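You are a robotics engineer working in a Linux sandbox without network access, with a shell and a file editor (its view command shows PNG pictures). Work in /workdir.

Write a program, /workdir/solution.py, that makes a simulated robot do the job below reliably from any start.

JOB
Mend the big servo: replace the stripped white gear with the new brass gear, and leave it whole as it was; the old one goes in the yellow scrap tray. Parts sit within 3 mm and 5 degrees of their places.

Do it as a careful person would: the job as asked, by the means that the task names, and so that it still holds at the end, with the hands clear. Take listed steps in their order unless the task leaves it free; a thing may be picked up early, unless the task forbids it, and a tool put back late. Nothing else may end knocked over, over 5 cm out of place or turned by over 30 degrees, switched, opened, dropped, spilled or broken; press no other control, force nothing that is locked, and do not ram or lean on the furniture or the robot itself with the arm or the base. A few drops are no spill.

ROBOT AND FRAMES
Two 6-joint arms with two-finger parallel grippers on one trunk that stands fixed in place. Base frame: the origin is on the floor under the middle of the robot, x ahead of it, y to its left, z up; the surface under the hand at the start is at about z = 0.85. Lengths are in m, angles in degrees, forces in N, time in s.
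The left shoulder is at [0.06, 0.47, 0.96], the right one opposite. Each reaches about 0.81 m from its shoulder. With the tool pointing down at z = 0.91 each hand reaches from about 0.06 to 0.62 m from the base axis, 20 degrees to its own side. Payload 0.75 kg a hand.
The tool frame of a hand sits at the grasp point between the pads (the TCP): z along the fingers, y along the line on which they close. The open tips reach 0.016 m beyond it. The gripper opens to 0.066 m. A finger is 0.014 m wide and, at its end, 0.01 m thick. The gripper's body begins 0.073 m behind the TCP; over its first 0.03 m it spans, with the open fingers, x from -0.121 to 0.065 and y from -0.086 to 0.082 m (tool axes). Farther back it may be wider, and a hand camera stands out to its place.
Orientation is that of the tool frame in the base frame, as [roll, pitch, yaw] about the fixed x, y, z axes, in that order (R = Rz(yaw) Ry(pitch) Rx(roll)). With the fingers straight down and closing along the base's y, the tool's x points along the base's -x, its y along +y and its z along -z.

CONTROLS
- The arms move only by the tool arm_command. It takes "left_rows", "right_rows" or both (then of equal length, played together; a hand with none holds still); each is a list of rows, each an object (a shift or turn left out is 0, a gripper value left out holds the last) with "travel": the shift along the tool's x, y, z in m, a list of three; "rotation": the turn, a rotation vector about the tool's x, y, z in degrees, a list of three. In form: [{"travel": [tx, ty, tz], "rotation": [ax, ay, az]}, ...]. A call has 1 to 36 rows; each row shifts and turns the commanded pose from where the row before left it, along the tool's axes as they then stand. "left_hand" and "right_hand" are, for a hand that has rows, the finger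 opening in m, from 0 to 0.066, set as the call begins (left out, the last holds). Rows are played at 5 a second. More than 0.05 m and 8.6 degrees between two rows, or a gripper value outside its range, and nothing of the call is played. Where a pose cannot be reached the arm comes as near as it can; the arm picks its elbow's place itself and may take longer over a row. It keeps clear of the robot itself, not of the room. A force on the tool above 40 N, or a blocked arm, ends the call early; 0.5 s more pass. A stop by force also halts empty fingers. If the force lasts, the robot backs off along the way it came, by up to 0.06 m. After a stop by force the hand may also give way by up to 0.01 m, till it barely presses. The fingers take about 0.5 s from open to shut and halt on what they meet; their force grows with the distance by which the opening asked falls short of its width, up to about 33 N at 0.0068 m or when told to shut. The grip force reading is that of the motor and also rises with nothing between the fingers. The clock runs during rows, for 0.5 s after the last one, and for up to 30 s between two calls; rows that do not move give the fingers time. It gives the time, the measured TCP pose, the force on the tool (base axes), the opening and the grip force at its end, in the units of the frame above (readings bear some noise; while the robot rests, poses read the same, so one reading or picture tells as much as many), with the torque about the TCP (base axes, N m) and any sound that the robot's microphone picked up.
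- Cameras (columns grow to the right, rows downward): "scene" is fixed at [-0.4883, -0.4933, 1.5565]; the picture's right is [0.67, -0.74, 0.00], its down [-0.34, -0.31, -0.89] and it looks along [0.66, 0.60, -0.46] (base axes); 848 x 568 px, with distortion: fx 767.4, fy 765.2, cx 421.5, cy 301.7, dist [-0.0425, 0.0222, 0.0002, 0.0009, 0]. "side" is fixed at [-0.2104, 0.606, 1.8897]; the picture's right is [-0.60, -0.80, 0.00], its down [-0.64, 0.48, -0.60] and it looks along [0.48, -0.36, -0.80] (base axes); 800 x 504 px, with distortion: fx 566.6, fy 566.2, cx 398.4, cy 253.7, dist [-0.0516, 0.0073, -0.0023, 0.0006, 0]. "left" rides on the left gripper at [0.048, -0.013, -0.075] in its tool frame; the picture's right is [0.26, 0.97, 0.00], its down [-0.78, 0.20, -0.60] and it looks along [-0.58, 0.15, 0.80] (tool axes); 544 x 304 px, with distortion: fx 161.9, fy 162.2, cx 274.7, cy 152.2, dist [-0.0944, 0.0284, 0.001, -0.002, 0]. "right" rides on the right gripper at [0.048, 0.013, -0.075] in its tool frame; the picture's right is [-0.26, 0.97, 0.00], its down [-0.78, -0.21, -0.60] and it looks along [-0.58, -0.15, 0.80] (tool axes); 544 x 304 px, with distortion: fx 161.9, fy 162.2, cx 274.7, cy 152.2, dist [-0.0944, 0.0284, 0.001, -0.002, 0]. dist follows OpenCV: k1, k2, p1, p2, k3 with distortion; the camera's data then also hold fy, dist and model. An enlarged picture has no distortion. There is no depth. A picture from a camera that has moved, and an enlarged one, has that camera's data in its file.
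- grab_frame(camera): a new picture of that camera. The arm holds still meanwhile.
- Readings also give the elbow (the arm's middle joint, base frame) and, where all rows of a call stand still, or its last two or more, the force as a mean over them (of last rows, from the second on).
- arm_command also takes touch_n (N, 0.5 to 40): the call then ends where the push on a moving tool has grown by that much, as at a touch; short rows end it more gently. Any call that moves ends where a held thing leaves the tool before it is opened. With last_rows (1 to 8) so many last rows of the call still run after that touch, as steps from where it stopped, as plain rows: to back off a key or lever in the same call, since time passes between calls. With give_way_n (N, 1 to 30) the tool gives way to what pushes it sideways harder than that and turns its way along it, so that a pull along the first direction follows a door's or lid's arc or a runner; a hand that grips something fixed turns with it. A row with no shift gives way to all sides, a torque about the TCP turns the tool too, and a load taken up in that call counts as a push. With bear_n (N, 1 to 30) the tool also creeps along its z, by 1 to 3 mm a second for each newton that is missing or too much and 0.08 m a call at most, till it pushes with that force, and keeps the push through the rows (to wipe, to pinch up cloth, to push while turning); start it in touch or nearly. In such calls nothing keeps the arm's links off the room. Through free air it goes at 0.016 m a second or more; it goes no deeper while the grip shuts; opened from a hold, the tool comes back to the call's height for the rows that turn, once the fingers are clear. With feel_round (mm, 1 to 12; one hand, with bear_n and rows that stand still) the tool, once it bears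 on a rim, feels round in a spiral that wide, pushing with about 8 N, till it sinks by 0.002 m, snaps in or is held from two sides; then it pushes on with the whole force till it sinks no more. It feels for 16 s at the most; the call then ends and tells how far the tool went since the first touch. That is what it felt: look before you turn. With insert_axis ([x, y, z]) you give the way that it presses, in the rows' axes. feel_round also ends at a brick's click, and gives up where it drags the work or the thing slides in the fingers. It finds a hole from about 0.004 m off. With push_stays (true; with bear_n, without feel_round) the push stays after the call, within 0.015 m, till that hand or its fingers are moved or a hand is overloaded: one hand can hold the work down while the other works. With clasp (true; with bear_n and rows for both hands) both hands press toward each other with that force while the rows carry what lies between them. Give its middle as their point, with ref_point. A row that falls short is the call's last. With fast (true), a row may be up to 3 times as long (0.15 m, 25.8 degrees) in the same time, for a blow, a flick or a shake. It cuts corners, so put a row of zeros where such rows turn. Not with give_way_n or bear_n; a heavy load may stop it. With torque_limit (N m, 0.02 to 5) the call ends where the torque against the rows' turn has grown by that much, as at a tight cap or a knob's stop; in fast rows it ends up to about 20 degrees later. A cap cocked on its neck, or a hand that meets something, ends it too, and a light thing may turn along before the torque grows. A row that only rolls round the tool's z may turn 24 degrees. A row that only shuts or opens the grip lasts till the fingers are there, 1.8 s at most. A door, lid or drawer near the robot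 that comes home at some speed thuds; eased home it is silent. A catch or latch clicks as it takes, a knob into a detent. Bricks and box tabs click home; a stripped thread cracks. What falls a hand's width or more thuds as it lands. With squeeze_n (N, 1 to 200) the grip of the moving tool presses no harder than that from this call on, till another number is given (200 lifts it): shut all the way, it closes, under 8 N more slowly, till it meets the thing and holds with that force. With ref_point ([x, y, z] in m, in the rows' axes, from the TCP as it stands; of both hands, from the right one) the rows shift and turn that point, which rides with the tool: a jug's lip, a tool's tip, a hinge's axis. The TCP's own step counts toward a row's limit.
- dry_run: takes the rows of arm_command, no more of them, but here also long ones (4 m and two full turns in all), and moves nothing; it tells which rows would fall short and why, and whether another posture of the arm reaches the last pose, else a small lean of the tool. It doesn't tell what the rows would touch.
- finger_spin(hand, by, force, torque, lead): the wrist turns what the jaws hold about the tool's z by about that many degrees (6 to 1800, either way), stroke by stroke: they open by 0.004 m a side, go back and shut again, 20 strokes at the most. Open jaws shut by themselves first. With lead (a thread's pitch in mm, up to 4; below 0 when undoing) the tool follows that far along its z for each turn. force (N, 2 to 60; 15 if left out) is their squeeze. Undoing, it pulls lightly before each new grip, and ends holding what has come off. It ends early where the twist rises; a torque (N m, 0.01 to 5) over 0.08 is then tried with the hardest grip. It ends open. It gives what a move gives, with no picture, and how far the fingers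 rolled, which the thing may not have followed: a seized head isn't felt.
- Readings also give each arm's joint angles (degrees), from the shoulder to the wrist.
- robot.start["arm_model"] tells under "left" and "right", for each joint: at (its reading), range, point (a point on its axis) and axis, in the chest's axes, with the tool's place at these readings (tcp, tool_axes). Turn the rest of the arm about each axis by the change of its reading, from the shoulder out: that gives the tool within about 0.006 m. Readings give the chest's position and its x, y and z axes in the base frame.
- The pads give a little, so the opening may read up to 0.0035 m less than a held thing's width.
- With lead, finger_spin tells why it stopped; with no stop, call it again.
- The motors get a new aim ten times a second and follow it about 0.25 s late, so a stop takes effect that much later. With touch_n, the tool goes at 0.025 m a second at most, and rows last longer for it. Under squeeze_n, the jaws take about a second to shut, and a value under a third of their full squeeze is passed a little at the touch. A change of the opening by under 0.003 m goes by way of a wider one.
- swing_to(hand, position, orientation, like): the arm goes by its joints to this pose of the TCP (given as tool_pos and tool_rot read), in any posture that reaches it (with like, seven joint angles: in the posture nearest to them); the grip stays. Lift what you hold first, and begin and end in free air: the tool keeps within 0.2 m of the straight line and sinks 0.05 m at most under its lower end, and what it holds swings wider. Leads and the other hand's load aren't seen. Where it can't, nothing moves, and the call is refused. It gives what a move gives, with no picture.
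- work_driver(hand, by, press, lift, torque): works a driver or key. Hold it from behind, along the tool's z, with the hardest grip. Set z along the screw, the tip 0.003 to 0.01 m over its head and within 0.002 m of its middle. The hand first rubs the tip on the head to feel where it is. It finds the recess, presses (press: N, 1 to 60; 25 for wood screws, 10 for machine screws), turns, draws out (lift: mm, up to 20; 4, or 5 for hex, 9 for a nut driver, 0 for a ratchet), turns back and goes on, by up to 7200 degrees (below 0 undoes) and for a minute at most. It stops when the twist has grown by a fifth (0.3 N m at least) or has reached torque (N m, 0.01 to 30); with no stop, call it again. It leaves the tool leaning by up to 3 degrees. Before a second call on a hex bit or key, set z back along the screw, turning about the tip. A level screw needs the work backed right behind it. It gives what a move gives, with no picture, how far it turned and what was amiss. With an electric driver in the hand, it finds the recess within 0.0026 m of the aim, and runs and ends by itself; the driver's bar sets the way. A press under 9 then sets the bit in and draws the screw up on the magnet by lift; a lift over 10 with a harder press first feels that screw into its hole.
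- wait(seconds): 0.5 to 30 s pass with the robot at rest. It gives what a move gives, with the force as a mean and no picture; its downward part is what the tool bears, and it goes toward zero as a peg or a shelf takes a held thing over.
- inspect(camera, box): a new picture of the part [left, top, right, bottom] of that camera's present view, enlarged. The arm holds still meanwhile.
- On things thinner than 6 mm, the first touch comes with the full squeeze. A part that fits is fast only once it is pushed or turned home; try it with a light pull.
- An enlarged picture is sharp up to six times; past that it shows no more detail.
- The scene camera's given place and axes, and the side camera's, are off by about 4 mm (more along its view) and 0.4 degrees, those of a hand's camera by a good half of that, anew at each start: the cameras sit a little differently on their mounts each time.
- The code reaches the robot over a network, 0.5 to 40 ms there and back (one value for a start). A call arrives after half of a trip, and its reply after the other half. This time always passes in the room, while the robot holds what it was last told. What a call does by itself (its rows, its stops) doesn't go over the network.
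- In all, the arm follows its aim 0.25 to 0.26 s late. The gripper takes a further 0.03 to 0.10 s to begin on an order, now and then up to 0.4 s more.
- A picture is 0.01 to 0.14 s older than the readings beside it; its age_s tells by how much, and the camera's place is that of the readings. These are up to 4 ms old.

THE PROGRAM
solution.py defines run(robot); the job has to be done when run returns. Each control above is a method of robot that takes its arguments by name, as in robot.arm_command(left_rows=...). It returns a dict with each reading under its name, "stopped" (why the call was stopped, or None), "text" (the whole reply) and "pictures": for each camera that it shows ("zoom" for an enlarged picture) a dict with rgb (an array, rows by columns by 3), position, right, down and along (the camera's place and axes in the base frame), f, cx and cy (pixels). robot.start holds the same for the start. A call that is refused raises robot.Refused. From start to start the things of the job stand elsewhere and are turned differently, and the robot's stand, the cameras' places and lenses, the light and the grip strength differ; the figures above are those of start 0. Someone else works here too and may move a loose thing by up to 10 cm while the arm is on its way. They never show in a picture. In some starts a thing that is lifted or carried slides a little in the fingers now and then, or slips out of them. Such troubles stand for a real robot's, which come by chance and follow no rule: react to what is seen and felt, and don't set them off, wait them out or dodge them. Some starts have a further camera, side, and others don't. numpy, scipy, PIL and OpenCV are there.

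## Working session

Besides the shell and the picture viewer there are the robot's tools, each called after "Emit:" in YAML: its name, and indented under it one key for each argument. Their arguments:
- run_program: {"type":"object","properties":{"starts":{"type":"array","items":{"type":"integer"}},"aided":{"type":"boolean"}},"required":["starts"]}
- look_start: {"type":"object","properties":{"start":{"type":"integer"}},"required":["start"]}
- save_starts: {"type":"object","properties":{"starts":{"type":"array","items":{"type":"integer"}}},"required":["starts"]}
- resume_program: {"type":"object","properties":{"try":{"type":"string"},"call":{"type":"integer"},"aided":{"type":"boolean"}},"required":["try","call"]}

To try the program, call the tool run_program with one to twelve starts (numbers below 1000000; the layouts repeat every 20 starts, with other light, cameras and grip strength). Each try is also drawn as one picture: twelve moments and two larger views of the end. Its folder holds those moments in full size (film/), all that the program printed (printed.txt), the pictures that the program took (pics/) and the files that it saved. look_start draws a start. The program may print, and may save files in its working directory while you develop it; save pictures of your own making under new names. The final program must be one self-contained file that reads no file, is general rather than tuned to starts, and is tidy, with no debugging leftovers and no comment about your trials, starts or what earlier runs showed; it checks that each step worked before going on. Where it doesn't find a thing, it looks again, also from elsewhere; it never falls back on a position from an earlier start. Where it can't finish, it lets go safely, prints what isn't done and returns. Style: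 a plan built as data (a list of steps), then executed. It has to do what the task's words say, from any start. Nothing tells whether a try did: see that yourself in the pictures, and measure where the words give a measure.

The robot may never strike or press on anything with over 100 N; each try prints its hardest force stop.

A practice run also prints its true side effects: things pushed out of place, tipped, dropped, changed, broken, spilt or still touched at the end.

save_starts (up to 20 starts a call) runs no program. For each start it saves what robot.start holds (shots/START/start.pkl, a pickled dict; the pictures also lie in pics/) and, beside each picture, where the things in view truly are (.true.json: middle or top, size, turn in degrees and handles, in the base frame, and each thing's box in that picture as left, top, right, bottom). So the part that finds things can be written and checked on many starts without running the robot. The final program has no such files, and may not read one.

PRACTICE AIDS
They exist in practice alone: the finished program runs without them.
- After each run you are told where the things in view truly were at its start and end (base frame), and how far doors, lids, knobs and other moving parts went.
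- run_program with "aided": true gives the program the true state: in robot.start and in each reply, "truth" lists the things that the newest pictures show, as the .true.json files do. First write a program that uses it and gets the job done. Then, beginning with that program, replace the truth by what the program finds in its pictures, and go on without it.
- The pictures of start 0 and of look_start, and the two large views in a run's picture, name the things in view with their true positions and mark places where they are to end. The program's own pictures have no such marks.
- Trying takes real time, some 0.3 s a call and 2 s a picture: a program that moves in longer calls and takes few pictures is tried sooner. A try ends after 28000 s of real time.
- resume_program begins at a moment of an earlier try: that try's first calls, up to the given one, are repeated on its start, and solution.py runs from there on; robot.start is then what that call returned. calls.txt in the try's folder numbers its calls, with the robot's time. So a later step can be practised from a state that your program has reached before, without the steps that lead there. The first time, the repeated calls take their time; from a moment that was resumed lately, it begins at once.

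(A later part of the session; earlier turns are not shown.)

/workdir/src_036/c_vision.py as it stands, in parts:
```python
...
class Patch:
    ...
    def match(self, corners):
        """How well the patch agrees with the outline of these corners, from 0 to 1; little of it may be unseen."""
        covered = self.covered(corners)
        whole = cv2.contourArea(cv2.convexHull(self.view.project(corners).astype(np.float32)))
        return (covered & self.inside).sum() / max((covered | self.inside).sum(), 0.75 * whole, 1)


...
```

```bash
cd /workdir && cat cl.sh; ./cl.sh 037_start206 DROP 150 | cut -c1-190
```

```text
#!/bin/sh
# usage: cl.sh RUN PATTERN N [nth] : condensed log (best fit of each run of fits of one tag only)
python3 - "$@" <<'P'
import sys,re
run,pat,N=sys.argv[1:4]; nth=int(sys.argv[4]) if len(sys.argv)>4 else 1
L=open(f'/workdir/runs/{run}/log.txt').read().split('\n')
i=[k for k,l in enumerate(L) if re.search(pat,l)][nth-1]
out=[];grp=[]
def flush():
    if grp:
        b=max(grp,key=lambda l:float(l.split()[2])*int(l.split()[3][1:])); w=b.split(' at ')
        out.append((' '.join(b.split()[:5])+' at '+w[1] if len(w)>1 else b)+(f' x{len(grp)} last{grp[-1].split()[0]} {grp[-1].split()[2]}' if len(grp)>3 else '')); grp.clear()
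for l in L[i:]:
    l=re.sub(r'\s+',' ',l).strip().replace('[ ','[')
    if l.startswith('~') or l.startswith('= ') or not l: continue
    if l.startswith('#'):
        if grp and grp[-1].split()[1]!=l.split()[1]: flush()
        grp.append(l); continue
    flush()
    if l.startswith('easiest') and out: out[-1]+=' e'+l.split()[1]; continue
    out.append(l.replace('@held ','@').split(' F [')[0])
    if len(out)>=int(N): break
print('==',run); print('\n'.join(o[:130] for o in out))
P
== 037_start206
DROP white gear 2 16 [1.3 -16.5 58.7] h93 l-20
TROUBLE dev drop
> find_again white gear t=132
> find white gear t=132
> recognise white gear t=132
TRUE stripped white gear [140.0 -32.0 -42.0] yaw 49.0 tilt 180
#36 white 0.66 n130 h-11/s14 at [142.7 -31.3 -56.9] [-0.3 0.0 7.5]
> take white gear t=132
> choose_grip white gear t=132 e54
> travel [145.0 -34.7 0.8] h122 l-50 0.0408 t=132 e44
#37 servo 0.00 n0 h0/s0 d [0.0 0.0 0.0] [0.0 0.0 0.0]
#39 white 0.67 n154 h16/s13 at [134.6 -37.4 -33.9] [-172.8 -48.2 0.3]
> choose_grip white gear t=137 e81
> travel [136.1 -36.5 -1.3] h25 l20 0.0408 t=137 e160
#41 servo 0.40 n55 h0/s24 d [-8.2 -17.9 -14.6] [8.1 15.3 -4.8]
#42 white 0.76 n194 h20/s13 at [140.5 -34.8 -30.1] [152.1 -95.8 0.4]
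> choose_grip white gear t=168 e69
> travel [142.6 -38.2 0.8] h122 l-50 0.0408 t=168 e153
#43 servo 0.00 n0 h0/s0 d [0.0 0.0 0.0] [0.0 0.0 0.0]
#45 white 0.68 n150 h16/s13 at [134.9 -37.2 -37.6] [-173.2 -48.1 0.2]
> choose_grip white gear t=193 e75
> travel [136.4 -36.4 -1.3] h25 l20 0.0408 t=193 e132
#47 servo 0.16 n46 h0/s34 d [-15.0 -20.5 0.6] [8.0 7.0 11.1]
#48 white 0.79 n211 h18/s13 at [140.0 -34.7 -30.1] [152.3 -95.7 0.5]
TROUBLE no grip was found for the white gear
> take white gear t=216
> choose_grip white gear t=216 e73
> travel [142.0 -38.1 0.8] h122 l-50 0.0408 t=216 e137
#49 servo 0.00 n0 h0/s0 d [0.0 0.0 0.0] [0.0 0.0 0.0]
#51 white 0.66 n136 h15/s13 at [135.2 -37.5 -37.6] [-173.3 -48.1 0.2]
> choose_grip white gear t=238 e73
> travel [136.7 -36.7 -1.3] h25 l20 0.0408 t=238 e112
#53 servo 0.22 n45 h0/s27 d [-2.8 0.5 2.0] [-10.1 -2.0 8.0]
#54 white 0.77 n200 h20/s13 at [140.4 -35.0 -30.4] [152.2 -95.8 0.3]
> choose_grip white gear t=258 e69
> travel [142.4 -38.3 0.8] h122 l-50 0.0408 t=258 e146
#55 servo 0.00 n0 h0/s0 d [0.0 0.0 0.0] [0.0 0.0 0.0]
#57 white 0.69 n142 h16/s13 at [134.7 -37.3 -37.6] [-173.0 -48.2 0.1]
> choose_grip white gear t=282 e74
> travel [136.2 -36.4 -1.3] h25 l20 0.0408 t=282 e111
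#58 servo 0.15 n33 h0/s21 d [1.9 -2.3 9.8] [0.3 -1.9 0.5]
#60 white 0.79 n202 h20/s13 at [140.5 -35.0 -30.0] [152.1 -95.9 0.4]
TROUBLE no grip was found for the white gear
> take white gear t=305
> choose_grip white gear t=305 e69
> travel [142.5 -38.3 0.8] h122 l-50 0.0408 t=305 e143
#61 servo 0.00 n0 h0/s0 d [0.0 0.0 0.0] [0.0 0.0 0.0]
#63 white 0.66 n142 h16/s13 at [134.8 -37.1 -38.1] [-173.2 -48.2 -0.0]
> choose_grip white gear t=325 e75
> travel [136.3 -36.3 -1.3] h25 l20 0.0408 t=325 e132
#65 servo 0.21 n44 h0/s27 d [-2.6 0.1 3.7] [-9.3 -2.8 7.8]
#66 white 0.77 n201 h18/s13 at [140.2 -35.0 -29.3] [152.2 -95.8 0.2]
> choose_grip white gear t=353 e71
> travel [142.2 -38.3 0.8] h122 l-50 0.0408 t=353 e143
#67 servo 0.00 n0 h0/s0 d [0.0 0.0 0.0] [0.0 0.0 0.0]
#69 white 0.69 n144 h15/s13 at [134.9 -37.3 -38.6] [-173.2 -48.1 0.2]
> choose_grip white gear t=381 e73
> travel [136.4 -36.5 -1.3] h25 l20 0.0408 t=381 e111
#70 servo 0.17 n37 h0/s19 d [-1.9 -3.7 3.9] [-0.1 0.2 0.5]
#72 white 0.78 n202 h20/s13 at [139.9 -34.8 -29.7] [152.1 -95.9 0.2]
TROUBLE no grip was found for the white gear
> take white gear t=408
> choose_grip white gear t=408 e73
> travel [141.9 -38.1 0.8] h122 l-50 0.0408 t=408 e141
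#73 servo 0.00 n0 h0/s0 d [0.0 0.0 0.0] [0.0 0.0 0.0]
#75 white 0.69 n146 h16/s13 at [134.8 -37.2 -38.1] [-173.2 -47.9 0.3]
> choose_grip white gear t=430 e76
> travel [136.3 -36.5 -1.3] h25 l20 0.0408 t=430 e132
#77 servo 0.23 n47 h0/s27 d [-2.6 0.6 2.0] [-10.3 -1.9 7.5]
#78 white 0.80 n217 h20/s13 at [140.0 -34.8 -29.9] [152.2 -95.8 0.5]
> choose_grip white gear t=455 e74
> travel [142.0 -38.2 0.9] h122 l-50 0.0408 t=455 e160
#79 servo 0.00 n0 h0/s0 d [0.0 0.0 0.0] [0.0 0.0 0.0]
#81 white 0.68 n143 h15/s13 at [134.5 -37.5 -38.0] [-173.4 -47.9 0.2]
> choose_grip white gear t=482 e71
> travel [136.0 -36.7 -1.3] h25 l20 0.0408 t=482 e103
#82 servo 0.17 n39 h0/s18 d [-1.0 -3.8 4.7] [-0.0 -0.2 0.4]
#84 white 0.75 n197 h20/s13 at [140.5 -34.9 -29.8] [152.1 -95.9 0.4]
TROUBLE no grip was found for the white gear
> take white gear t=500
> choose_grip white gear t=500 e66
> travel [142.5 -38.3 0.8] h122 l-50 0.0408 t=500 e127
#85 servo 0.00 n0 h0/s0 d [0.0 0.0 0.0] [0.0 0.0 0.0]
#87 white 0.70 n152 h16/s13 at [135.0 -37.0 -37.8] [-173.3 -47.9 0.2]
> choose_grip white gear t=518 e74
> travel [136.5 -36.2 -1.3] h25 l20 0.0408 t=518 e124
#88 servo 0.19 n38 h0/s19 d [-1.5 -3.8 3.7] [-0.4 0.2 0.6]
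#90 white 0.79 n202 h20/s13 at [140.5 -35.1 -30.0] [152.2 -95.8 0.5]
> choose_grip white gear t=537 e68
> travel [142.5 -38.4 0.8] h122 l-50 0.0408 t=537 e137
#91 servo 0.00 n0 h0/s0 d [0.0 0.0 0.0] [0.0 0.0 0.0]
#93 white 0.70 n147 h16/s13 at [134.9 -37.2 -38.0] [-173.4 -47.9 0.2]
> choose_grip white gear t=555 e74
> travel [136.4 -36.5 -1.3] h25 l20 0.0408 t=555 e133
#95 servo 0.39 n53 h0/s25 d [-7.5 -17.9 -13.6] [8.1 15.0 -4.3]
#96 white 0.76 n190 h20/s13 at [140.4 -35.0 -30.0] [152.2 -95.8 0.2]
TROUBLE no grip was found for the white gear
> take white gear t=572
> choose_grip white gear t=572 e69
> travel [142.4 -38.3 0.8] h122 l-50 0.0408 t=572 e136
#97 servo 0.00 n0 h0/s0 d [0.0 0.0 0.0] [0.0 0.0 0.0]
#99 white 0.71 n147 h16/s13 at [135.0 -37.0 -37.9] [-173.0 -48.2 0.2]
> choose_grip white gear t=589 e74
> travel [136.5 -36.2 -1.3] h25 l20 0.0408 t=589 e111
#101 servo 0.21 n43 h0/s27 d [-3.5 0.3 1.1] [-10.5 -2.3 7.8]
#102 white 0.78 n200 h20/s13 at [140.6 -34.9 -29.6] [152.2 -95.9 0.4]
> choose_grip white gear t=610 e68
> travel [142.7 -38.2 0.8] h122 l-50 0.0408 t=610 e143
#103 servo 0.00 n0 h0/s0 d [0.0 0.0 0.0] [0.0 0.0 0.0]
#105 white 0.66 n144 h16/s13 at [135.1 -37.2 -38.1] [-173.3 -48.0 0.1]
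> choose_grip white gear t=629 e76
> travel [136.6 -36.5 -1.3] h25 l20 0.0408 t=629 e141
#106 servo 0.17 n40 h0/s22 d [-1.0 -3.5 4.4] [-0.5 0.3 0.4]
#108 white 0.78 n202 h20/s13 at [140.0 -34.6 -29.8] [152.2 -95.9 0.3]
TROUBLE no grip was found for the white gear
> take white gear t=654
> choose_grip white gear t=654 e72
> travel [142.1 -37.9 0.8] h122 l-50 0.0408 t=654 e141
#109 servo 0.00 n0 h0/s0 d [0.0 0.0 0.0] [0.0 0.0 0.0]
#111 white 0.66 n138 h16/s13 at [135.0 -37.1 -38.0] [-173.1 -48.1 0.2]
> choose_grip white gear t=677 e75
> travel [136.5 -36.3 -1.3] h25 l20 0.0408 t=677 e119
#113 servo 0.36 n51 h0/s22 d [-9.3 -18.0 -14.5] [8.1 15.4 -4.5]
#114 white 0.78 n195 h20/s13 at [140.3 -35.0 -30.1] [152.1 -95.9 0.2]
> choose_grip white gear t=702 e70
> travel [142.4 -38.3 0.8] h122 l-50 0.0408 t=702 e150
#115 servo 0.00 n0 h0/s0 d [0.0 0.0 0.0] [0.0 0.0 0.0]
#117 white 0.65 n141 h15/s13 at [135.2 -37.1 -37.9] [-173.0 -48.1 0.2]
> choose_grip white gear t=728 e76
> travel [136.7 -36.3 -1.3] h25 l20 0.0408 t=728 e121
#118 servo 0.16 n35 h0/s18 d [1.0 -3.0 7.7] [-0.3 -0.6 0.6]
#120 white 0.79 n210 h20/s13 at [140.1 -34.8 -29.8] [152.2 -95.7 0.1]
TROUBLE no grip was found for the white gear
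> take white gear t=756
> choose_grip white gear t=756 e73
> travel [142.1 -38.2 0.8] h122 l-50 0.0408 t=756 e149
#121 servo 0.00 n0 h0/s0 d [0.0 0.0 0.0] [0.0 0.0 0.0]
#123 white 0.69 n147 h16/s13 at [134.7 -37.3 -38.4] [-173.2 -48.1 0.2]
> choose_grip white gear t=777 e75
> travel [136.2 -36.6 -1.3] h25 l20 0.0408 t=777 e132
#124 servo 0.15 n35 h0/s21 d [1.9 -2.5 9.7] [0.2 -1.3 0.4]
#126 white 0.79 n213 h18/s13 at [140.2 -34.9 -29.1] [152.2 -95.8 0.3]
> choose_grip white gear t=800 e71
> travel [142.2 -38.2 0.8] h122 l-50 0.0408 t=800 e143
#127 servo 0.00 n0 h0/s0 d [0.0 0.0 0.0] [0.0 0.0 0.0]
#129 white 0.68 n141 h16/s13 at [135.2 -37.1 -38.4] [-173.3 -48.0 0.2]
> choose_grip white gear t=822 e75
> travel [136.6 -36.3 -1.3] h25 l20 0.0408 t=822 e130
#130 servo 0.16 n37 h0/s21 d [3.0 -2.2 9.7] [-0.1 -0.4 0.2]
#132 white 0.79 n205 h20/s13 at [140.0 -34.8 -30.1] [152.1 -95.8 0.3]
TROUBLE no grip was found for the white gear
```

```bash
cd /workdir && ./cl.sh 037_start171 DROP 90 | cut -c1-190; echo ------; ./cl.sh 037_start165 DROP 110 | cut -c1-190
```

```text
== 037_start171
DROP white gear 10 23 [-63.4 -184.2 53.7] h90 l-21
HEARD heard: thud
TROUBLE dev drop
> find_again white gear t=174
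> find white gear t=174
> recognise white gear t=174
> look_over [0.3 -0.0 0.9] t=174 e3
> travel [-139.3 -148.8 137.7] h165 l-10 0.066 t=174 e15
#40 servo 0.85 n146 h0/s46 d [2.2 15.5 -5.1] [2.8 -0.2 -1.9]
> recognise white gear t=179
#41 white 0.50 n158 h0/s13 at [-117.1 78.7 -35.7] [59.6 -80.4 -83.6] x9 last#49 0.29
> look_over [0.4 -0.0 0.9] t=179 e4
> travel [-27.9 -130.6 137.7] h150 l-10 0.066 t=179 e6
#50 servo 0.94 n305 h0/s46 d [0.6 -6.3 2.4] [-0.7 0.7 -0.2]
> recognise white gear t=186
> look_over [0.3 0.1 0.9] t=186 e2
> travel [-145.1 -69.7 137.7] h180 l-10 0.066 t=186 e7
#51 servo 0.80 n150 h0/s44 d [-3.3 7.6 -3.2] [0.7 -0.5 1.4]
> recognise white gear t=191
#52 white 0.48 n118 h0/s13 at [-120.9 118.3 -34.6] [59.2 -82.0 -85.8] x12 last#63 0.42
> look_over [0.2 -0.0 0.9] t=191 e2
> travel [-245.5 -169.4 137.7] h180 l-10 0.066 t=191 e8
#64 servo 0.81 n85 h0/s33 d [6.2 5.4 0.4] [1.1 -1.1 -0.3]
> recognise white gear t=198
#66 white 0.58 n61 h0/s13 at [463.3 15.7 -58.4] [-6.1 18.7 2.5] x27 last#91 0.52
> take white gear t=198
> choose_grip white gear t=198 einf
TROUBLE there is no room for the hand
> look_over [0.9 0.2 0.9] t=198 e12
> travel [318.1 113.7 71.4] h150 l-40 0.066 t=198 e606
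TRUE spare servo [425.0 410.0 -29.0] yaw -141.0 tilt 0
TRUE small parts bin [622.0 -17.0 187.0] yaw -90.0 tilt 2
TRUE circuit board [255.0 450.0 -44.0] yaw -103.0 tilt 0
TRUE big servo leaflet [42.0 390.0 83.0] yaw -83.0 tilt 0
TRUE spare servo [365.0 480.0 -29.0] yaw -66.0 tilt 0
TRUE small parts bin [622.0 -96.0 187.0] yaw -90.0 tilt 2
TRUE tripod pan head [360.0 14.0 498.0] yaw None tilt None
TRUE large parts bin [602.0 -47.0 354.0] yaw -90.0 tilt 1
#92 servo 0.00 n0 h0/s0 d [0.0 0.0 0.0] [0.0 0.0 0.0]
TROUBLE there is no room for the hand
> find_again white gear t=223
> find white gear t=223
> recognise white gear t=223
TRUE servo connector [436.0 31.0 -48.0] yaw 9.0 tilt 0
TRUE spare servo [425.0 410.0 -29.0] yaw -141.0 tilt 0
TRUE small parts bin [622.0 -17.0 187.0] yaw -90.0 tilt 2
TRUE spare servo [365.0 480.0 -29.0] yaw -66.0 tilt 0
TRUE small parts bin [622.0 -96.0 187.0] yaw -90.0 tilt 2
TRUE spare servo [425.0 410.0 -29.0] yaw -141.0 tilt 0
TRUE small parts bin [622.0 -17.0 187.0] yaw -90.0 tilt 2
TRUE spare servo [365.0 480.0 -29.0] yaw -66.0 tilt 0
TRUE small parts bin [622.0 -96.0 187.0] yaw -90.0 tilt 2
> look_over [0.5 0.2 0.9] t=223 e2
> travel [47.6 12.7 137.7] h180 l-10 0.066 t=223 e521
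TRUE big servo leaflet [35.0 390.0 83.0] yaw -85.0 tilt 0
#94 servo 0.66 n191 h0/s35 d [0.2 -10.5 -5.1] [-1.3 3.6 -0.2]
> recognise white gear t=238
#95 white 0.78 n284 h0/s12 at [-4.4 53.5 7.0] [99.9 -0.3 0.1]
> look_over [0.5 0.3 0.9] t=238 e4
> travel [-48.3 125.6 120.6] h180 l-20 0.066 t=238 e7
#97 servo 0.92 n301 h0/s45 d [-3.0 -3.6 27.4] [-2.8 -2.7 0.8]
> recognise white gear t=249
> look_over [0.3 0.3 0.9] t=249 e2
> travel [-147.0 125.9 137.7] h180 l-10 0.066 t=249 e6
#98 servo 0.87 n59 h0/s54 d [-5.4 -3.2 -4.6] [0.2 0.2 -0.6]
> recognise white gear t=258
> look_over [0.3 0.2 0.9] t=258 e2
> travel [-212.4 13.6 137.7] h180 l-10 0.066 t=258 e7
#100 servo 0.89 n183 h0/s46 d [-6.0 10.9 -4.9] [2.7 -0.4 -0.8]
> recognise white gear t=262
> look_over [0.3 0.1 0.9] t=262 e2
> travel [-147.8 -99.2 137.7] h180 l-10 0.066 t=262 e7
#101 servo 0.78 n115 h0/s40 d [4.0 0.2 0.9] [0.6 0.6 0.6]
> recognise white gear t=266
> look_over [0.5 0.1 0.9] t=266 e2
> travel [-17.8 -99.7 137.7] h180 l-10 0.066 t=266 e7
#102 servo 0.92 n218 h0/s45 d [1.6 -3.6 4.1] [-1.5 0.7 -1.4]
> recognise white gear t=272
#123 white 0.43 n143 h0/s13 at [-125.4 45.6 -36.4] [71.6 75.4 63.5] x27 last#129 0.20
> look_over [0.5 0.4 0.9] t=272 e9
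> travel [34.5 88.6 98.2] h-135 l-30 0.066 t=272 e12
#130 servo 1.00 n77 h0/s20 d [0.6 2.3 -1.9] [-1.3 0.6 1.7]
> recognise white gear t=289
#138 white 0.51 n162 h0/s13 at [-119.8 207.6 -48.1] [-6.6 -60.3 -156.6] x12 last#142 0.46
> look_over [0.4 0.4 0.9] t=289 e2
> travel [-132.8 237.5 137.7] h180 l-10 0.066 t=289 e23
#144 servo 0.46 n91 h0/s39 d [13.4 -48.1 -28.1] [-9.0 10.6 -8.9]
> recognise white gear t=299
#166 white 0.60 n115 h0/s13 at [49.0 176.5 -38.7] [82.5 -5.3 -5.7] x24 last#168 0.55
> look_over [0.2 0.3 0.9] t=299
------
== 037_start165
DROP white gear 0 15 [0.1 4.3 54.2] h90 l-20
TROUBLE dev drop
> find_again white gear t=126
> find white gear t=126
> recognise white gear t=126
> look_over [0.5 0.2 0.9] t=126 e2
> travel [-84.8 16.0 139.0] h-180 l-10 0.066 t=126 e19
#35 servo 0.94 n269 h0/s47 d [-5.0 -5.3 -5.1] [-0.5 -0.1 -1.0]
> recognise white gear t=131
TRUE stripped white gear [22.0 238.0 -39.0] yaw -142.0 tilt 180
#79 white 0.48 n126 h0/s13 at [-32.2 -49.3 19.5] [26.4 120.1 121.0] x48 last#83 0.45
> look_over [0.6 0.2 0.9] t=131 e2
> travel [15.2 16.6 139.0] h-180 l-10 0.066 t=131 e5
#84 servo 0.99 n380 h0/s46 d [2.1 1.1 0.9] [-0.1 0.4 -0.2]
> recognise white gear t=154
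> look_over [0.5 0.3 0.9] t=154 e2
> travel [-85.3 116.0 139.0] h-180 l-10 0.066 t=154 e8
#85 servo 0.95 n193 h0/s47 d [1.5 -2.5 1.6] [-0.3 -1.3 0.3]
> recognise white gear t=158
> look_over [0.4 0.2 0.9] t=158 e2
> travel [-184.8 15.5 139.0] h-180 l-10 0.066 t=158 e8
#86 servo 0.91 n197 h0/s46 d [-6.1 1.4 -6.0] [0.8 0.7 -0.1]
> recognise white gear t=162
#92 white 0.67 n118 h0/s14 at [-40.2 51.5 7.8] [90.5 3.2 -0.2] x7 last#93 0.67
> look_over [0.5 0.1 0.9] t=162 e2
> travel [-84.2 -84.0 139.0] h-180 l-10 0.066 t=162 e7
#94 servo 0.95 n190 h0/s46 d [2.2 1.6 1.5] [0.6 0.4 0.1]
> recognise white gear t=169
> look_over [0.6 0.2 0.9] t=169 e2
> travel [44.8 11.2 139.0] h-180 l-10 0.066 t=169 e9
#95 servo 0.98 n322 h0/s44 d [2.6 0.8 3.8] [-1.2 0.1 -0.6]
> recognise white gear t=174
> look_over [0.5 0.3 0.9] t=174 e3
> travel [-20.6 101.0 139.0] h-165 l-10 0.066 t=174 e6
#96 servo 0.97 n298 h0/s39 d [2.4 -1.8 0.1] [0.0 -0.5 0.5]
> recognise white gear t=179
#110 white 0.77 n157 h0/s14 at [-15.4 39.7 21.5] [-0.9 126.7 127.4] x15 last#111 0.74
> look_over [0.4 0.3 0.9] t=179 e2
> travel [-150.8 122.7 139.0] h-180 l-10 0.066 t=179 e7
#112 servo 0.93 n69 h0/s54 d [-0.9 -3.4 -1.4] [0.7 0.9 0.5]
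> recognise white gear t=189
> look_over [0.3 0.2 0.9] t=189 e2
> travel [-215.2 9.8 139.0] h-180 l-10 0.066 t=189 e7
#113 servo 0.91 n188 h0/s46 d [-6.0 3.3 -6.0] [0.2 -0.9 -0.5]
> recognise white gear t=193
> look_over [0.4 0.1 0.9] t=193 e2
> travel [-149.6 -102.4 139.0] h-180 l-10 0.066 t=193 e7
#114 servo 0.84 n115 h0/s38 d [3.3 2.8 0.2] [0.6 0.3 0.4]
> recognise white gear t=196
> look_over [0.5 0.1 0.9] t=196 e2
> travel [-19.6 -101.7 139.0] h-180 l-10 0.066 t=196 e7
#115 servo 0.97 n228 h0/s45 d [2.3 0.9 4.4] [-0.2 0.4 -0.6]
> recognise white gear t=200
> look_over [0.6 0.4 0.9] t=200 e9
> travel [32.9 85.5 98.5] h-135 l-30 0.066 t=200 e12
#116 servo 1.00 n38 h0/s20 d [1.0 2.3 1.7] [-1.2 0.4 0.6]
> recognise white gear t=205
> look_over [0.4 0.4 0.9] t=205 e2
> travel [-137.6 234.5 139.0] h-180 l-10 0.066 t=205 e20
#119 servo 0.52 n87 h0/s41 d [17.6 -20.6 -30.8] [-6.5 11.2 -4.7]
> recognise white gear t=211
> look_over [0.3 0.3 0.9] t=211 e2
> travel [-293.0 109.2 139.0] h-180 l-10 0.066 t=211 e10
#120 servo 0.78 n94 h0/s30 d [-1.4 -5.7 -8.7] [-0.1 -1.2 -0.1]
> recognise white gear t=226
> look_over [0.3 0.1 0.9] t=226 e2
> travel [-291.9 -90.4 139.0] h-180 l-10 0.066 t=226 e11
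#121 servo 0.82 n139 h0/s47 d [-4.4 9.6 1.7] [0.8 0.2 0.9]
> recognise white gear t=234
#134 white 0.59 n44 h0/s10 at [74.7 163.8 -44.0] [28.1 21.1 101.8] x27 last#148 0.35
> take white gear t=234
> choose_grip white gear t=234 e426
> travel [83.1 166.7 5.1] h-146 l-45 0.0408 t=234 e488
TRUE circuit board [255.0 450.0 -44.0] yaw -103.0 tilt 0
TRUE spare servo [425.0 410.0 -29.0] yaw -141.0 tilt 0
TRUE spare servo [365.0 480.0 -29.0] yaw -66.0 tilt 0
#149 servo 0.00 n0 h0/s0 d [0.0 0.0 0.0] [0.0 0.0 0.0]
TRUE spare servo [425.0 410.0 -29.0] yaw -141.0 tilt 0
TRUE spare servo [365.0 480.0 -29.0] yaw -66.0 tilt 0
#153 white 0.37 n110 h0/s13 at [58.7 143.5 -33.2] [45.3 24.4 119.1]
TRUE spare servo [425.0 410.0 -29.0] yaw -141.0 tilt 0
TRUE spare servo [365.0 480.0 -29.0] yaw -66.0 tilt 0
#156 white 0.54 n141 h0/s13 at [61.2 155.3 -15.4] [36.7 18.9 121.6]
> choose_grip white gear t=258 e409
#157 white 0.51 n205 h0/s12 at [59.4 154.4 -48.3] [33.8 17.5 122.1] x9 last#165 0.26
TROUBLE the white gear is not where it was last seen
> find_again white gear t=279
> find white gear t=279
> recognise white gear t=279
> look_over [0.5 0.4 0.9] t=279 e4
> travel [-57.3 164.7 121.4] h-180 l-20 0.066 t=279 e811
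TRUE big servo leaflet [8.0 393.0 83.0] yaw -100.0 tilt 0
#166 servo 0.95 n281 h0/s43 d [7.1 -4.5 -9.1] [-1.9 -0.5 -0.2]
> recognise white gear t=286
#185 white 0.47 n96 h0/s14 at [-76.6 259.1 -30.9] [95.1 12.6 12.6] x27 last#193 0.43
> look_over [0.6 0.4 0.9] t=286 e8
> travel [29.0 91.4 98.5] h-150 l-30 0.066 t=286 e17
#194 servo 1.00 n64 h0/s21 d [-1.1 5.7 -0.6] [-0.0 1.7 0.2]
> recognise white gear t=303
TRUE stripped white gear [-24.0 252.0 -39.0] yaw -149.0 tilt 180
> look_over [0.5 0.5 0.9] t=303 e4
> travel [-57.9 264.7 121.4] h-180 l-20 0.066 t=303 e23
#195 servo 0.90 n285 h0/s34 d [6.2 -4.9 5.6] [-0.2 -2.7 -0.3]
> recognise white gear t=311
#216 white 0.65 n219 h0/s13 at [-76.5 214.5 -36.2] [16.4 122.4 117.0] x27 last#222 0.43
> take white gear t=311
> choose_grip white gear t=311 e263
> travel [-72.3 228.1 4.7] h-105 l-27 0.0408 t=311 e411
TRUE big servo leaflet [22.0 404.0 83.0] yaw -92.0 tilt 0
#223 servo 0.00 n0 h0/s0 d [0.0 0.0 0.0] [0.0 0.0 0.0]
TRUE stripped white gear [12.0 260.0 -39.0] yaw -141.0 tilt 180
```

```bash
cd /workdir && ./cl.sh 037_start212 "DROP white" 130 | cut -c1-150
```

```text
== 037_start212
DROP white gear 4 23 [-68.6 4.1 75.7] h90 l-20
HEARD heard: thud
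TROUBLE dev drop
> find_again white gear t=132
> find white gear t=132
> recognise white gear t=132
TRUE stripped white gear [-67.0 5.0 -18.0] yaw -89.0 tilt 0
#72 white 0.77 n168 h17/s13 at [-69.2 5.6 -28.0] [-0.7 -0.6 -155.5] x26 last#93 0.30
> look_over [0.3 0.1 0.8] t=132 e2
> travel [-162.8 1.4 141.5] h-180 l-10 0.066 t=132 e19
#94 servo 0.93 n213 h0/s46 d [-3.4 7.4 -5.9] [1.7 -1.8 -0.9]
#95 cover 0.87 n390 h8/s34 at [-76.3 -10.5 -47.6] [-0.1 1.2 -0.3]
> take white gear t=148
> choose_grip white gear t=148 e454
> travel [-69.1 3.7 3.7] h-90 l-19 0.0408 t=148 e31
#96 servo 0.66 n77 h0/s23 d [-0.5 6.0 -8.4] [0.1 0.9 1.8]
#101 white 0.38 n75 h0/s13 at [-63.0 -3.2 -19.3] [-6.7 -72.1 -164.6] x6 last#102 0.30
TROUBLE the white gear is not where it was last seen
> find_again white gear t=155
> find white gear t=155
> recognise white gear t=155
#125 white 0.25 n50 h-16/s11 at [-62.4 14.5 -25.2] [18.4 117.1 121.1] x27 last#129 0.23
> look_over [0.3 0.1 0.9] t=155 e2
> travel [-156.6 5.2 141.5] h-180 l-10 0.066 t=155 e15
#130 servo 0.95 n219 h0/s46 d [3.0 -7.5 10.0] [0.1 -1.1 -1.2]
> recognise white gear t=180
#131 white 0.80 n141 h13/s13 at [-66.2 5.3 -24.8] [-2.1 -0.3 -179.4] x25 last#155 0.46
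> look_over [0.3 0.1 0.8] t=180 e2
> travel [-163.7 1.9 141.5] h-180 l-10 0.066 t=180 e1
#156 servo 0.93 n211 h0/s46 d [-0.3 -0.1 -0.8] [0.1 -0.2 -0.2]
#157 cover 0.89 n406 h26/s34 at [-76.5 -10.5 -47.0] [-0.1 1.2 -0.4]
> take white gear t=191
> choose_grip white gear t=191 e282
> travel [-57.5 6.7 4.6] h10 l-19 0.0408 t=191 e32
#158 servo 0.59 n164 h0/s34 d [5.9 -3.3 7.3] [-1.0 1.8 0.4]
#163 white 0.29 n47 h-13/s12 at [-75.3 21.7 -16.1] [-83.4 69.6 -58.5] x6 last#165 0.26
TROUBLE the white gear is not where it was last seen
> find_again white gear t=219
> find white gear t=219
> recognise white gear t=219
#179 white 0.48 n88 h0/s9 at [26.7 -59.1 -38.3] [65.8 -68.4 -64.1] x24 last#189 0.21
> take white gear t=219
> choose_grip white gear t=219 e361
> travel [14.5 -58.1 10.3] h2 l-2 0.0408 t=219 e34
#190 servo 0.85 n274 h0/s42 d [7.3 0.8 8.7] [-1.5 1.9 -0.2]
#195 white 0.59 n66 h0/s13 at [7.1 -50.2 -8.4] [72.9 -57.1 -80.6] x6 last#196 0.50
> choose_grip white gear t=239 e433
STOPPED stopped in row 2 (left hand): the force on the tool passed its limit at 40 N (the readings are from after the stop); the c
TROUBLE the left arm stopped: stopped in row 2 (left hand): the force on the tool passed its limit at 40 N (the readings are from 
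> take white gear t=248
> choose_grip white gear t=248 e438
> travel [-4.5 -48.6 33.5] h179 l-2 0.0408 t=248 e69
#197 servo 0.91 n167 h0/s45 d [-0.1 -2.2 -1.1] [0.8 -1.3 0.0]
#202 white 0.40 n47 h-5/s12 at [1.3 -49.4 -26.9] [-50.2 -68.9 61.5] x6 last#203 0.40
TROUBLE the white gear is not where it was last seen
> find_again white gear t=259
> find white gear t=259
> recognise white gear t=259
#228 white 0.41 n87 h-23/s11 at [-67.6 5.9 -26.7] [-0.6 -125.7 -126.8] x27 last#230 0.39
> look_over [0.4 0.1 0.9] t=259 e2
> travel [-80.2 -37.8 141.5] h-180 l-10 0.066 t=259 e7
#231 servo 0.93 n245 h0/s46 d [-4.1 0.3 -4.2] [0.1 0.2 -0.1]
> recognise white gear t=275
#239 white 0.57 n106 h-15/s14 at [-57.5 14.6 -33.4] [38.5 -20.6 -34.9] x27 last#258 0.30
> look_over [0.3 0.1 0.8] t=275 e2
> travel [-163.9 1.9 141.5] h-180 l-10 0.066 t=275 e5
#259 servo 0.92 n211 h0/s46 d [-0.5 3.9 -1.8] [0.6 -0.8 0.2]
#260 cover 0.88 n406 h24/s34 at [-76.5 -10.5 -47.0] [-0.1 1.3 -0.4]
> take white gear t=284
> choose_grip white gear t=284 e391
> travel [-63.7 9.8 2.9] h-147 l-2 0.0408 t=284 e33
#261 servo 0.89 n90 h0/s49 d [5.2 -2.2 8.3] [-0.9 -0.6 1.3]
#266 white 0.52 n64 h-6/s13 at [-60.0 14.5 -27.3] [-11.2 -42.6 122.3] x6 last#267 0.51
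> choose_grip white gear t=289 e437
#269 white 0.63 n41 h0/s6 at [-58.7 15.1 -48.4] [-6.7 -44.1 120.7] x9 last#276 0.37
TROUBLE the white gear is not where it was last seen
> find_again white gear t=299
> find white gear t=299
> recognise white gear t=299
#297 white 0.59 n98 h-14/s13 at [-69.9 -2.4 -29.8] [15.6 129.8 102.7] x27 last#303 0.53
> look_over [0.3 0.1 0.8] t=299 e2
> travel [-163.8 2.0 141.5] h-180 l-10 0.066 t=299 e10
#305 servo 0.91 n198 h0/s45 d [-7.3 2.5 -27.1] [0.9 0.8 -1.4]
#306 cover 0.88 n383 h13/s34 at [-76.7 -10.5 -47.1] [-0.1 1.3 -0.4]
> take white gear t=312
> choose_grip white gear t=312 e417
> travel [-66.9 9.1 2.7] h30 l-16 0.0408 t=312 e50
#308 servo 0.90 n225 h0/s36 d [7.4 -3.4 13.1] [-1.5 1.5 1.1]
#314 white 0.52 n60 h2/s12 at [-69.4 3.2 -34.2] [23.9 -1.3 -65.9] x6 last#314 0.52
> choose_grip white gear t=329 e345
> travel [-71.3 -1.5 3.6] h81 l-10 0.0408 t=329 e15
#315 servo 0.86 n237 h0/s40 d [-0.4 5.8 -21.4] [-0.1 -0.7 0.0]
#319 white 0.46 n46 h2/s9 at [-60.1 0.6 -39.0] [12.8 -17.8 -1.5] x6 last#321 0.52
> choose_grip white gear t=355 e592
> travel [-62.8 -1.6 3.5] h51 l11 0.0408 t=355 e5
#322 servo 0.97 n278 h0/s37 d [-1.2 2.4 -9.0] [0.2 -0.3 0.3]
#328 white 0.56 n88 h-9/s13 at [-65.4 6.4 -25.1] [12.4 -11.9 -39.5] x6 last#328 0.56
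> choose_grip white gear t=365 e376
> travel [-66.8 6.1 3.7] h-131 l-25 0.0408 t=365 e34
#330 servo 0.90 n168 h0/s43 d [1.2 1.0 -24.8] [1.1 -1.5 0.7]
#334 white 0.79 n121 h12/s13 at [-68.2 5.6 -23.4] [2.0 1.3 144.7] x4 last#334 0.79
TROUBLE no grip was found for the white gear
> take white gear t=380
> choose_grip white gear t=380 e382
> travel [-66.0 8.3 3.3] h-125 l-39 0.0408 t=380 e3
#336 servo 0.55 n101 h0/s40 d [3.5 2.4 -27.8] [1.3 -1.6 2.3]
#337 white 0.00 n0 h0/s0 at [-68.2 5.6 -49.8] [2.0 1.3 144.7] x6 last#342 0.00
TROUBLE the white gear is not where it was last seen
> find_again white gear t=390
> find white gear t=390
> recognise white gear t=390
#343 white 0.72 n156 h15/s13 at [-67.9 6.3 -49.8] [1.2 1.1 144.4]
> look_over [0.3 0.1 0.8] t=390 e2
> travel [-164.0 2.0 141.5] h-180 l-10 0.066 t=390 e13
#345 servo 0.92 n201 h0/s46 d [-8.7 -7.9 -30.8] [0.3 1.0 -2.4]
#346 cover 0.86 n374 h11/s34 at [-76.2 -10.6 -47.4] [-0.1 1.2 -0.3]
> take white gear t=409
> choose_grip white gear t=409 e368
> travel [-65.8 9.0 3.2] h-126 l-39 0.0408 t=409 e13
#348 servo 0.76 n135 h0/s39 d [7.2 7.0 4.8] [-0.6 -0.3 2.0]
#353 white 0.75 n118 h12/s13 at [-67.5 6.1 -26.4] [-0.2 -0.6 145.0] x5 last#353 0.75
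> choose_grip white gear t=420 e363
#354 white 0.00 n0 h0/s0 at [-67.5 6.1 -50.0] [-0.2 -0.6 145.0] x6 last#359 0.00
TROUBLE the white gear is not where it was last seen
> find_again white gear t=443
> find white gear t=443
> recognise white gear t=443
#360 white 0.77 n174 h16/s13 at [-69.1 2.9 -48.8] [0.9 0.9 145.0]
> look_over [0.3 0.1 0.8] t=443 e2
> travel [-163.5 1.9 141.5] h-180 l-10 0.066 t=443
```

```bash
cd /workdir && ./cl.sh 037_start213 "DROP white" 150 | cut -c1-150
```

```text
== 037_start213
DROP white gear 7 12 [-4.6 -135.4 55.0] h109 l-38
TROUBLE dev drop
> find_again white gear t=159
> find white gear t=159
> recognise white gear t=159
TRUE stripped white gear [-13.0 -133.0 -21.0] yaw -85.0 tilt 90
#54 white 0.89 n239 h0/s13 at [-9.2 -139.2 -25.8] [74.7 -63.3 -68.2] x20 last#56 0.65
> look_over [0.4 -0.1 0.9] t=159 e5
> travel [-139.1 -88.6 125.3] h164 l-20 0.066 t=159 e13
#57 servo 0.85 n169 h0/s47 d [1.1 -8.8 6.8] [-1.9 -3.9 2.3]
#58 brass 0.84 n109 h8/s13 at [-25.3 -131.6 -48.2] [-0.8 1.2 0.6]
> take white gear t=174
> choose_grip white gear t=174 e184
> travel [-17.3 -140.4 5.8] h-175 l-50 0.0408 t=174 e19
#60 servo 0.77 n85 h0/s42 d [2.1 -9.4 9.9] [-0.2 1.2 -2.7]
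#64 white 0.60 n109 h14/s13 at [-6.6 -141.1 -10.9] [-68.6 -64.5 80.4] x6 last#66 0.59
> choose_grip white gear t=180 e298
#71 white 0.58 n152 h0/s14 at [-10.5 -143.1 -37.6] [-78.7 -57.4 87.7] x9 last#75 0.52
@white gear w24.7 grip [3.5 -0.2 -3.3] [-0.4 61.6 -0.6] off [-9.8 -144.0 -35.2] [-80.1 -58.9 86.3]
> lift white gear t=205
#76 white 0.62 n162 h26/s12 at [-7.5 -141.8 -2.5] [-79.6 -62.2 86.2]
@white gear w24.7 grip [3.0 -0.5 -4.3] [1.2 63.4 -1.1] off [-7.5 -142.9 -2.8] [-79.6 -62.2 86.2]
> scrap white gear t=208
> choose_drop white gear t=208 e34
> travel [-10.8 -216.4 45.4] h121 l-50 None t=208 e22
TRUE plywood sheet [358.0 -373.0 -49.0] yaw -74.0 tilt 0
#80 white 0.63 n178 h28/s12 at [-5.0 -223.2 60.6] [-90.6 -26.3 23.3]
@white gear w24.7 grip [3.2 -0.2 -3.8] [-0.4 62.3 -0.7] off [-5.0 -224.3 60.3] [-90.6 -26.3 23.3]
#83 tray 1.00 n117 h0/s40 at [-25.2 -230.4 -77.0] [2.1 1.6 -0.5]
> choose_drop white gear t=215 e29
> let_go white gear lost 0.01 t=225
TRUE stripped white gear [-6.0 -235.0 -33.0] yaw -148.0 tilt 90
> shift brass gear servo t=230
> take brass gear t=230
> choose_grip brass gear t=230 e6
> travel [-24.1 -133.8 2.8] h115 l-30 0.0415 t=230 e5
#84 servo 0.77 n129 h0/s14 d [2.7 5.4 3.9] [0.0 3.0 -2.6]
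#86 brass 0.96 n293 h22/s14 at [-28.7 -124.9 -46.5] [0.9 2.8 22.8]
> choose_grip brass gear t=234 e6
#87 brass 0.96 n331 h26/s14 at [-27.4 -124.2 -49.9] [0.9 3.0 22.6]
@brass gear w25.7 grip [-1.3 -0.3 0.3] [-0.4 -10.2 0.2] off [-27.2 -125.2 -49.6] [0.9 3.3 22.2]
> lift brass gear t=272
#92 brass 0.75 n155 h19/s11 at [-27.6 -122.1 -27.8] [1.8 4.0 21.8]
@brass gear w25.7 grip [-1.1 -0.2 0.2] [-0.6 -10.1 0.2] off [-27.6 -123.2 -28.1] [1.8 4.0 21.9]
> put_on brass gear t=274
> travel [-0.2 3.3 55.8] h90 l-30 None t=274 e11
#93 servo 0.72 n150 h0/s30 d [-3.0 4.4 -4.1] [1.3 0.3 -2.6]
#94 brass 0.84 n214 h28/s13 at [1.9 3.2 51.3] [-0.9 -0.1 3.0]
@brass gear w25.7 grip [-1.2 -0.3 0.1] [-0.5 -10.4 0.2] off [1.9 2.1 51.0] [-0.9 -0.1 3.0]
#96 servo 0.57 n124 h0/s29 d [1.0 0.1 0.4] [0.0 -0.0 -0.1]
TROUBLE the servo was not made out
> lift brass gear t=289
> take_bearings t=292
> look_over [0.5 0.1 0.9] t=292 e2
> travel [-90.9 12.0 144.1] h179 l-10 None t=292 e21
#98 servo 0.84 n42 h0/s47 d [15.9 8.2 16.8] [3.6 -4.9 -0.2]
> put_on brass gear t=297
> travel [-0.3 3.2 55.9] h90 l-30 None t=297 e19
#99 servo 0.97 n205 h0/s35 d [5.1 11.1 -0.7] [5.2 -1.7 -2.2]
#100 brass 0.84 n190 h27/s13 at [-2.8 -0.4 52.3] [-4.3 1.1 0.9]
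@brass gear w24.6 grip [-1.6 -0.2 -0.1] [-0.9 -11.4 -1.2] off [-2.8 -1.5 52.0] [-4.3 1.1 0.9]
#101 servo 0.91 n224 h0/s31 d [0.7 0.8 1.9] [0.0 0.0 -0.0]
#102 brass 0.92 n238 h28/s13 at [-0.2 6.1 25.8] [-0.0 0.0 0.1]
@brass gear w24.6 grip [-1.7 -0.2 -0.0] [-1.0 -11.5 -1.1] off [-0.2 5.0 25.5] [-0.0 0.0 0.1]
#103 servo 0.90 n218 h0/s33 d [-0.0 -0.1 0.1] [0.0 0.0 -0.0]
#104 brass 0.92 n240 h28/s13 at [-0.5 6.2 25.2] [-0.0 0.1 0.1]
@brass gear w24.6 grip [-1.7 -0.2 -0.0] [-1.0 -11.4 -1.1] off [-0.5 5.1 24.9] [-0.0 0.1 0.1]
> engage brass gear [0.0 0.0 0.0] t=316
#105 servo 0.92 n217 h0/s31 d [-0.0 -0.0 0.1] [0.0 0.0 -0.0]
#106 brass 0.90 n237 h28/s13 at [-0.9 1.8 20.7] [0.3 0.3 -0.0]
@brass gear w24.6 grip [-1.7 -0.2 -0.0] [-1.0 -11.4 -1.1] off [-0.9 0.7 20.4] [0.3 0.3 -0.0]
#107 servo 0.94 n225 h0/s32 d [-0.2 -0.0 -0.5] [0.0 0.0 -0.0]
#108 brass 0.91 n240 h28/s13 at [0.6 0.1 21.8] [-0.5 -0.1 -0.1]
@brass gear w24.6 grip [-1.7 -0.2 -0.0] [-1.0 -11.5 -1.1] off [0.6 -1.0 21.5] [-0.5 -0.1 -0.1]
#109 servo 0.95 n221 h0/s32 d [0.2 0.1 0.3] [0.0 0.0 -0.0]
#110 brass 0.91 n240 h28/s13 at [0.7 0.7 19.8] [-0.4 0.2 0.3]
@brass gear w24.6 grip [-1.7 -0.2 -0.0] [-0.9 -11.4 -1.1] off [0.7 -0.4 19.5] [-0.4 0.2 0.3]
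#111 servo 0.89 n209 h0/s31 d [-0.2 0.1 0.3] [0.0 0.0 -0.0]
#112 brass 0.88 n237 h28/s13 at [-0.4 0.7 17.5] [0.2 -0.0 0.2]
@brass gear w24.6 grip [-1.7 -0.2 0.0] [-0.9 -11.5 -1.1] off [-0.4 -0.4 17.2] [0.2 -0.0 0.2]
#113 servo 0.86 n197 h0/s31 d [0.0 -0.1 0.0] [0.0 -0.0 -0.0]
#114 brass 0.90 n235 h28/s13 at [-0.3 1.4 14.4] [0.3 -0.1 0.3]
@brass gear w24.6 grip [-1.7 -0.2 0.0] [-0.9 -11.5 -1.1] off [-0.3 0.3 14.1] [0.3 -0.1 0.3]
> press_home brass gear t=343
#115 servo 0.72 n173 h0/s31 d [-0.6 0.3 -0.1] [0.0 -0.0 -0.0]
#116 brass 0.83 n200 h14/s13 at [0.3 0.9 0.4] [0.0 -0.2 0.4]
@brass gear w24.6 grip [-1.7 -0.2 0.0] [-0.9 -11.4 -1.0] off [0.3 -0.2 0.1] [0.0 -0.2 0.4]
> let_go brass gear askew t=351
TRUE new brass gear [0.0 1.0 8.0] yaw -17.0 tilt 0
#117 servo 0.95 n232 h0/s34 d [1.3 -0.3 -0.3] [0.0 0.1 0.2]
#118 brass 0.86 n283 h12/s14 at [0.4 1.1 0.2] [-0.4 -0.9 0.8]
> shift cover servo t=356
> take cover t=359
> choose_grip cover t=359 e9
> travel [-74.6 6.7 7.4] h-90 l10 0.0534 t=359 e37
#120 servo 0.79 n74 h0/s21 d [-5.5 -19.9 9.1] [1.1 17.4 1.1]
#122 cover 1.00 n293 h19/s32 at [-42.2 29.8 -67.2] [-3.3 -18.7 -1.3]
> choose_grip cover t=370 e294
#123 cover 0.91 n414 h41/s31 at [-48.6 30.5 -46.9] [-3.0 -19.0 -1.4]
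push 14.6
push 28.9
TROUBLE something is in the way of the hand
> take cover t=390
> choose_grip cover t=390 e149
> travel [-52.9 19.3 14.9] h-91 l13 0.0534 t=390 e8
TRUE black gear cover [-78.0 18.0 -38.0] yaw -89.0 tilt 0
#125 servo 0.52 n95 h0/s29 d [29.3 3.9 1.2] [-7.7 13.5 -7.6]
#126 cover 1.00 n461 h30/s34 at [-44.7 29.2 -42.5] [-3.1 -18.4 -1.1]
> choose_grip cover t=393 e221
TRUE black gear cover [-78.0 20.0 -38.0] yaw -89.0 tilt 0
#128 cover 0.88 n382 h42/s31 at [-53.6 32.1 -41.8] [-2.9 -19.3 -1.2]
push 14.3
push 28.1
TROUBLE something is in the way of the hand
> take cover t=415
> choose_grip cover t=415 e83
> travel [-57.9 20.9 15.0] h-91 l13 0.0534 t=415 e7
TRUE black gear cover [-81.0 20.0 -38.0] yaw -89.0 tilt 0
#130 servo 0.49 n70 h0/s29 d [26.7 -2.0 -4.4] [-2.5 1.8 -2.2]
#131 cover 1.00 n459 h30/s33 at [-46.4 30.8 -41.4] [-3.4 -19.7 -1.0]
> choose_grip cover t=418 e181
#133 cover 0.82 n304 h27/s34 at [-56.7 32.0 -45.6] [-3.4 -19.2 -1.4]
push 16.0
push 31.4
TROUBLE something is in the way of the hand
> take cover t=435
> choose_grip cover t=435 e139
> travel [-61.0 20.9 15.4] h-91 l13 0.0534 t=435 e2
TRUE black gear cover [-83.0 19.0 -38.0] yaw -89.0 tilt 0
#135 servo 0.54 n75 h0/s30 d [25.1 -1.0 2.5] [-2.9 0.7 -2.5]
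#136 cover 0.92 n430 h30/s33 at [-49.4 29.9 -38.0] [-2.7 -19.5 -0.9]
> choose_grip cover t=437 e183
#138 cover 0.82 n311 h29/s35 at [-58.9 31.1 -45.5] [-3.5 -19.3 -1.3]
push 16.1
push 31.7
TROUBLE something is in the way of the hand
> take cover t=454
> choose_grip cover t=454 e182
> travel [-63.2 20.0 15.5] h89 l-13 0.0534 t=454 e40
#140 servo 0.29 n60 h0/s40 d [21.3 2.8 1.7] [-1.0 3.3 -0.9]
#141 cover 0.97 n461 h30/s26 at [-51.8 40.4 -41.3] [-1.6 -19.2 -0.6]
> choose_grip cover t=465 e179
#143 cover 0.82 n371 h13/s31 at [-62.7 41.1 -44.6] [-3.2 -18.8 -1.6]
push 14.7
push 29.2
TROUBLE something is in the way of the hand
> take cover t=479
> choose_grip cover t=479 e131
> travel [-67.0 30.0 15.0] h-91 l13 0.0534 t=479 e39
TRUE black gear cover [-86.0 18.0 -38.0] yaw -89.0 tilt 0
```

```bash
cd /workdir && cat > tw.py <<'E'
import re,glob,sys,numpy as np
rows=[]
for f in sorted(glob.glob('runs/03[1-9]_*/log.txt')+glob.glob('runs/04*/log.txt')):
    L=open(f).read().split('\n'); surveyed=False
    for l in L:
        if '> survey' in l: surveyed=True
        m=re.match(r'\s*#(\d+) servo (\S+) n(\d+) h-?\d+(?:/s(\d+))? d \[(.*?)\] \[(.*?)\]',l)
        if m and surveyed:
            d=np.array(m[5].split(),float); r=np.array(m[6].split(),float)
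            rows.append((f.split('/')[1],int(m[1]),float(m[2]),int(m[3]),int(m[4] or -1),np.linalg.norm(d),np.linalg.norm(r)))
acc=[r for r in rows if r[2]>=0.65 and r[3]>=60]
a=np.array([r[6] for r in acc]); print(len(acc),np.percentile(a,[50,90,99,99.5]))
for r in sorted(acc,key=lambda r:-r[6])[:45]: print(r[0],r[1],r[2],r[3],r[4],f'{r[5]:.0f}mm {r[6]:.1f}deg')
E
python3 tw.py
```

```text
3164 [0.         1.31529464 5.19621727 5.60864976]
037_start213 165 0.93 157 27 24mm 18.6deg
037_start213 120 0.79 74 21 23mm 17.5deg
034_start211 75 0.65 164 -1 13mm 10.7deg
034_start211 73 0.65 158 -1 14mm 10.6deg
034_start211 63 0.66 166 -1 14mm 9.8deg
034_start211 39 0.81 138 -1 15mm 8.7deg
034_start211 42 0.71 440 -1 10mm 7.6deg
032_start172 2 0.94 309 -1 12mm 6.9deg
033_start192 5 0.9 300 -1 14mm 6.6deg
033_start181 86 0.86 301 -1 20mm 6.5deg
036_start212 2 0.94 333 48 13mm 6.5deg
037_start212 2 0.89 318 47 13mm 6.3deg
034_start202 3 0.81 209 -1 17mm 6.1deg
037_start213 169 0.9 198 45 32mm 6.1deg
037_start213 99 0.97 205 35 12mm 5.9deg
034_start211 3 0.91 347 -1 17mm 5.6deg
036_start211 3 0.9 339 50 16mm 5.6deg
032_start173 11 0.79 184 -1 19mm 5.6deg
031_start162 2 0.91 286 -1 10mm 5.6deg
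033_start192 91 0.77 132 -1 33mm 5.5deg
037_start213 3 0.67 201 49 17mm 5.5deg
036_start213 3 0.66 196 50 17mm 5.5deg
033_start191 2 0.84 308 -1 13mm 5.4deg
033_start187 2 0.89 298 -1 11mm 5.3deg
036_start193 2 0.91 226 50 12mm 5.3deg
037_start193 2 0.93 235 50 11mm 5.3deg
032_start193 2 0.93 237 -1 11mm 5.3deg
036_start213 4 0.82 368 49 10mm 5.3deg
034_start207 8 0.85 256 -1 13mm 5.3deg
036_start171 2 0.88 271 50 5mm 5.2deg
037_start213 4 0.84 380 49 10mm 5.2deg
031_start167 2 0.81 311 -1 12mm 5.2deg
031_start171 2 0.9 281 -1 5mm 5.2deg
032_start171 2 0.9 281 -1 6mm 5.2deg
037_start171 2 0.89 270 50 5mm 5.2deg
032_start179 3 0.89 416 -1 28mm 4.9deg
037_start213 57 0.85 169 47 11mm 4.9deg
036_start213 134 0.85 180 45 5mm 4.4deg
031_start163 2 0.96 265 -1 13mm 4.3deg
033_start192 120 0.82 162 -1 29mm 4.3deg
033_start183 2 0.94 264 -1 8mm 4.3deg
037_start171 31 0.9 244 47 20mm 4.2deg
036_start171 39 0.66 162 14 15mm 4.2deg
034_start203 2 0.83 225 -1 7mm 4.1deg
036_start213 56 0.88 245 45 18mm 4.1deg
```

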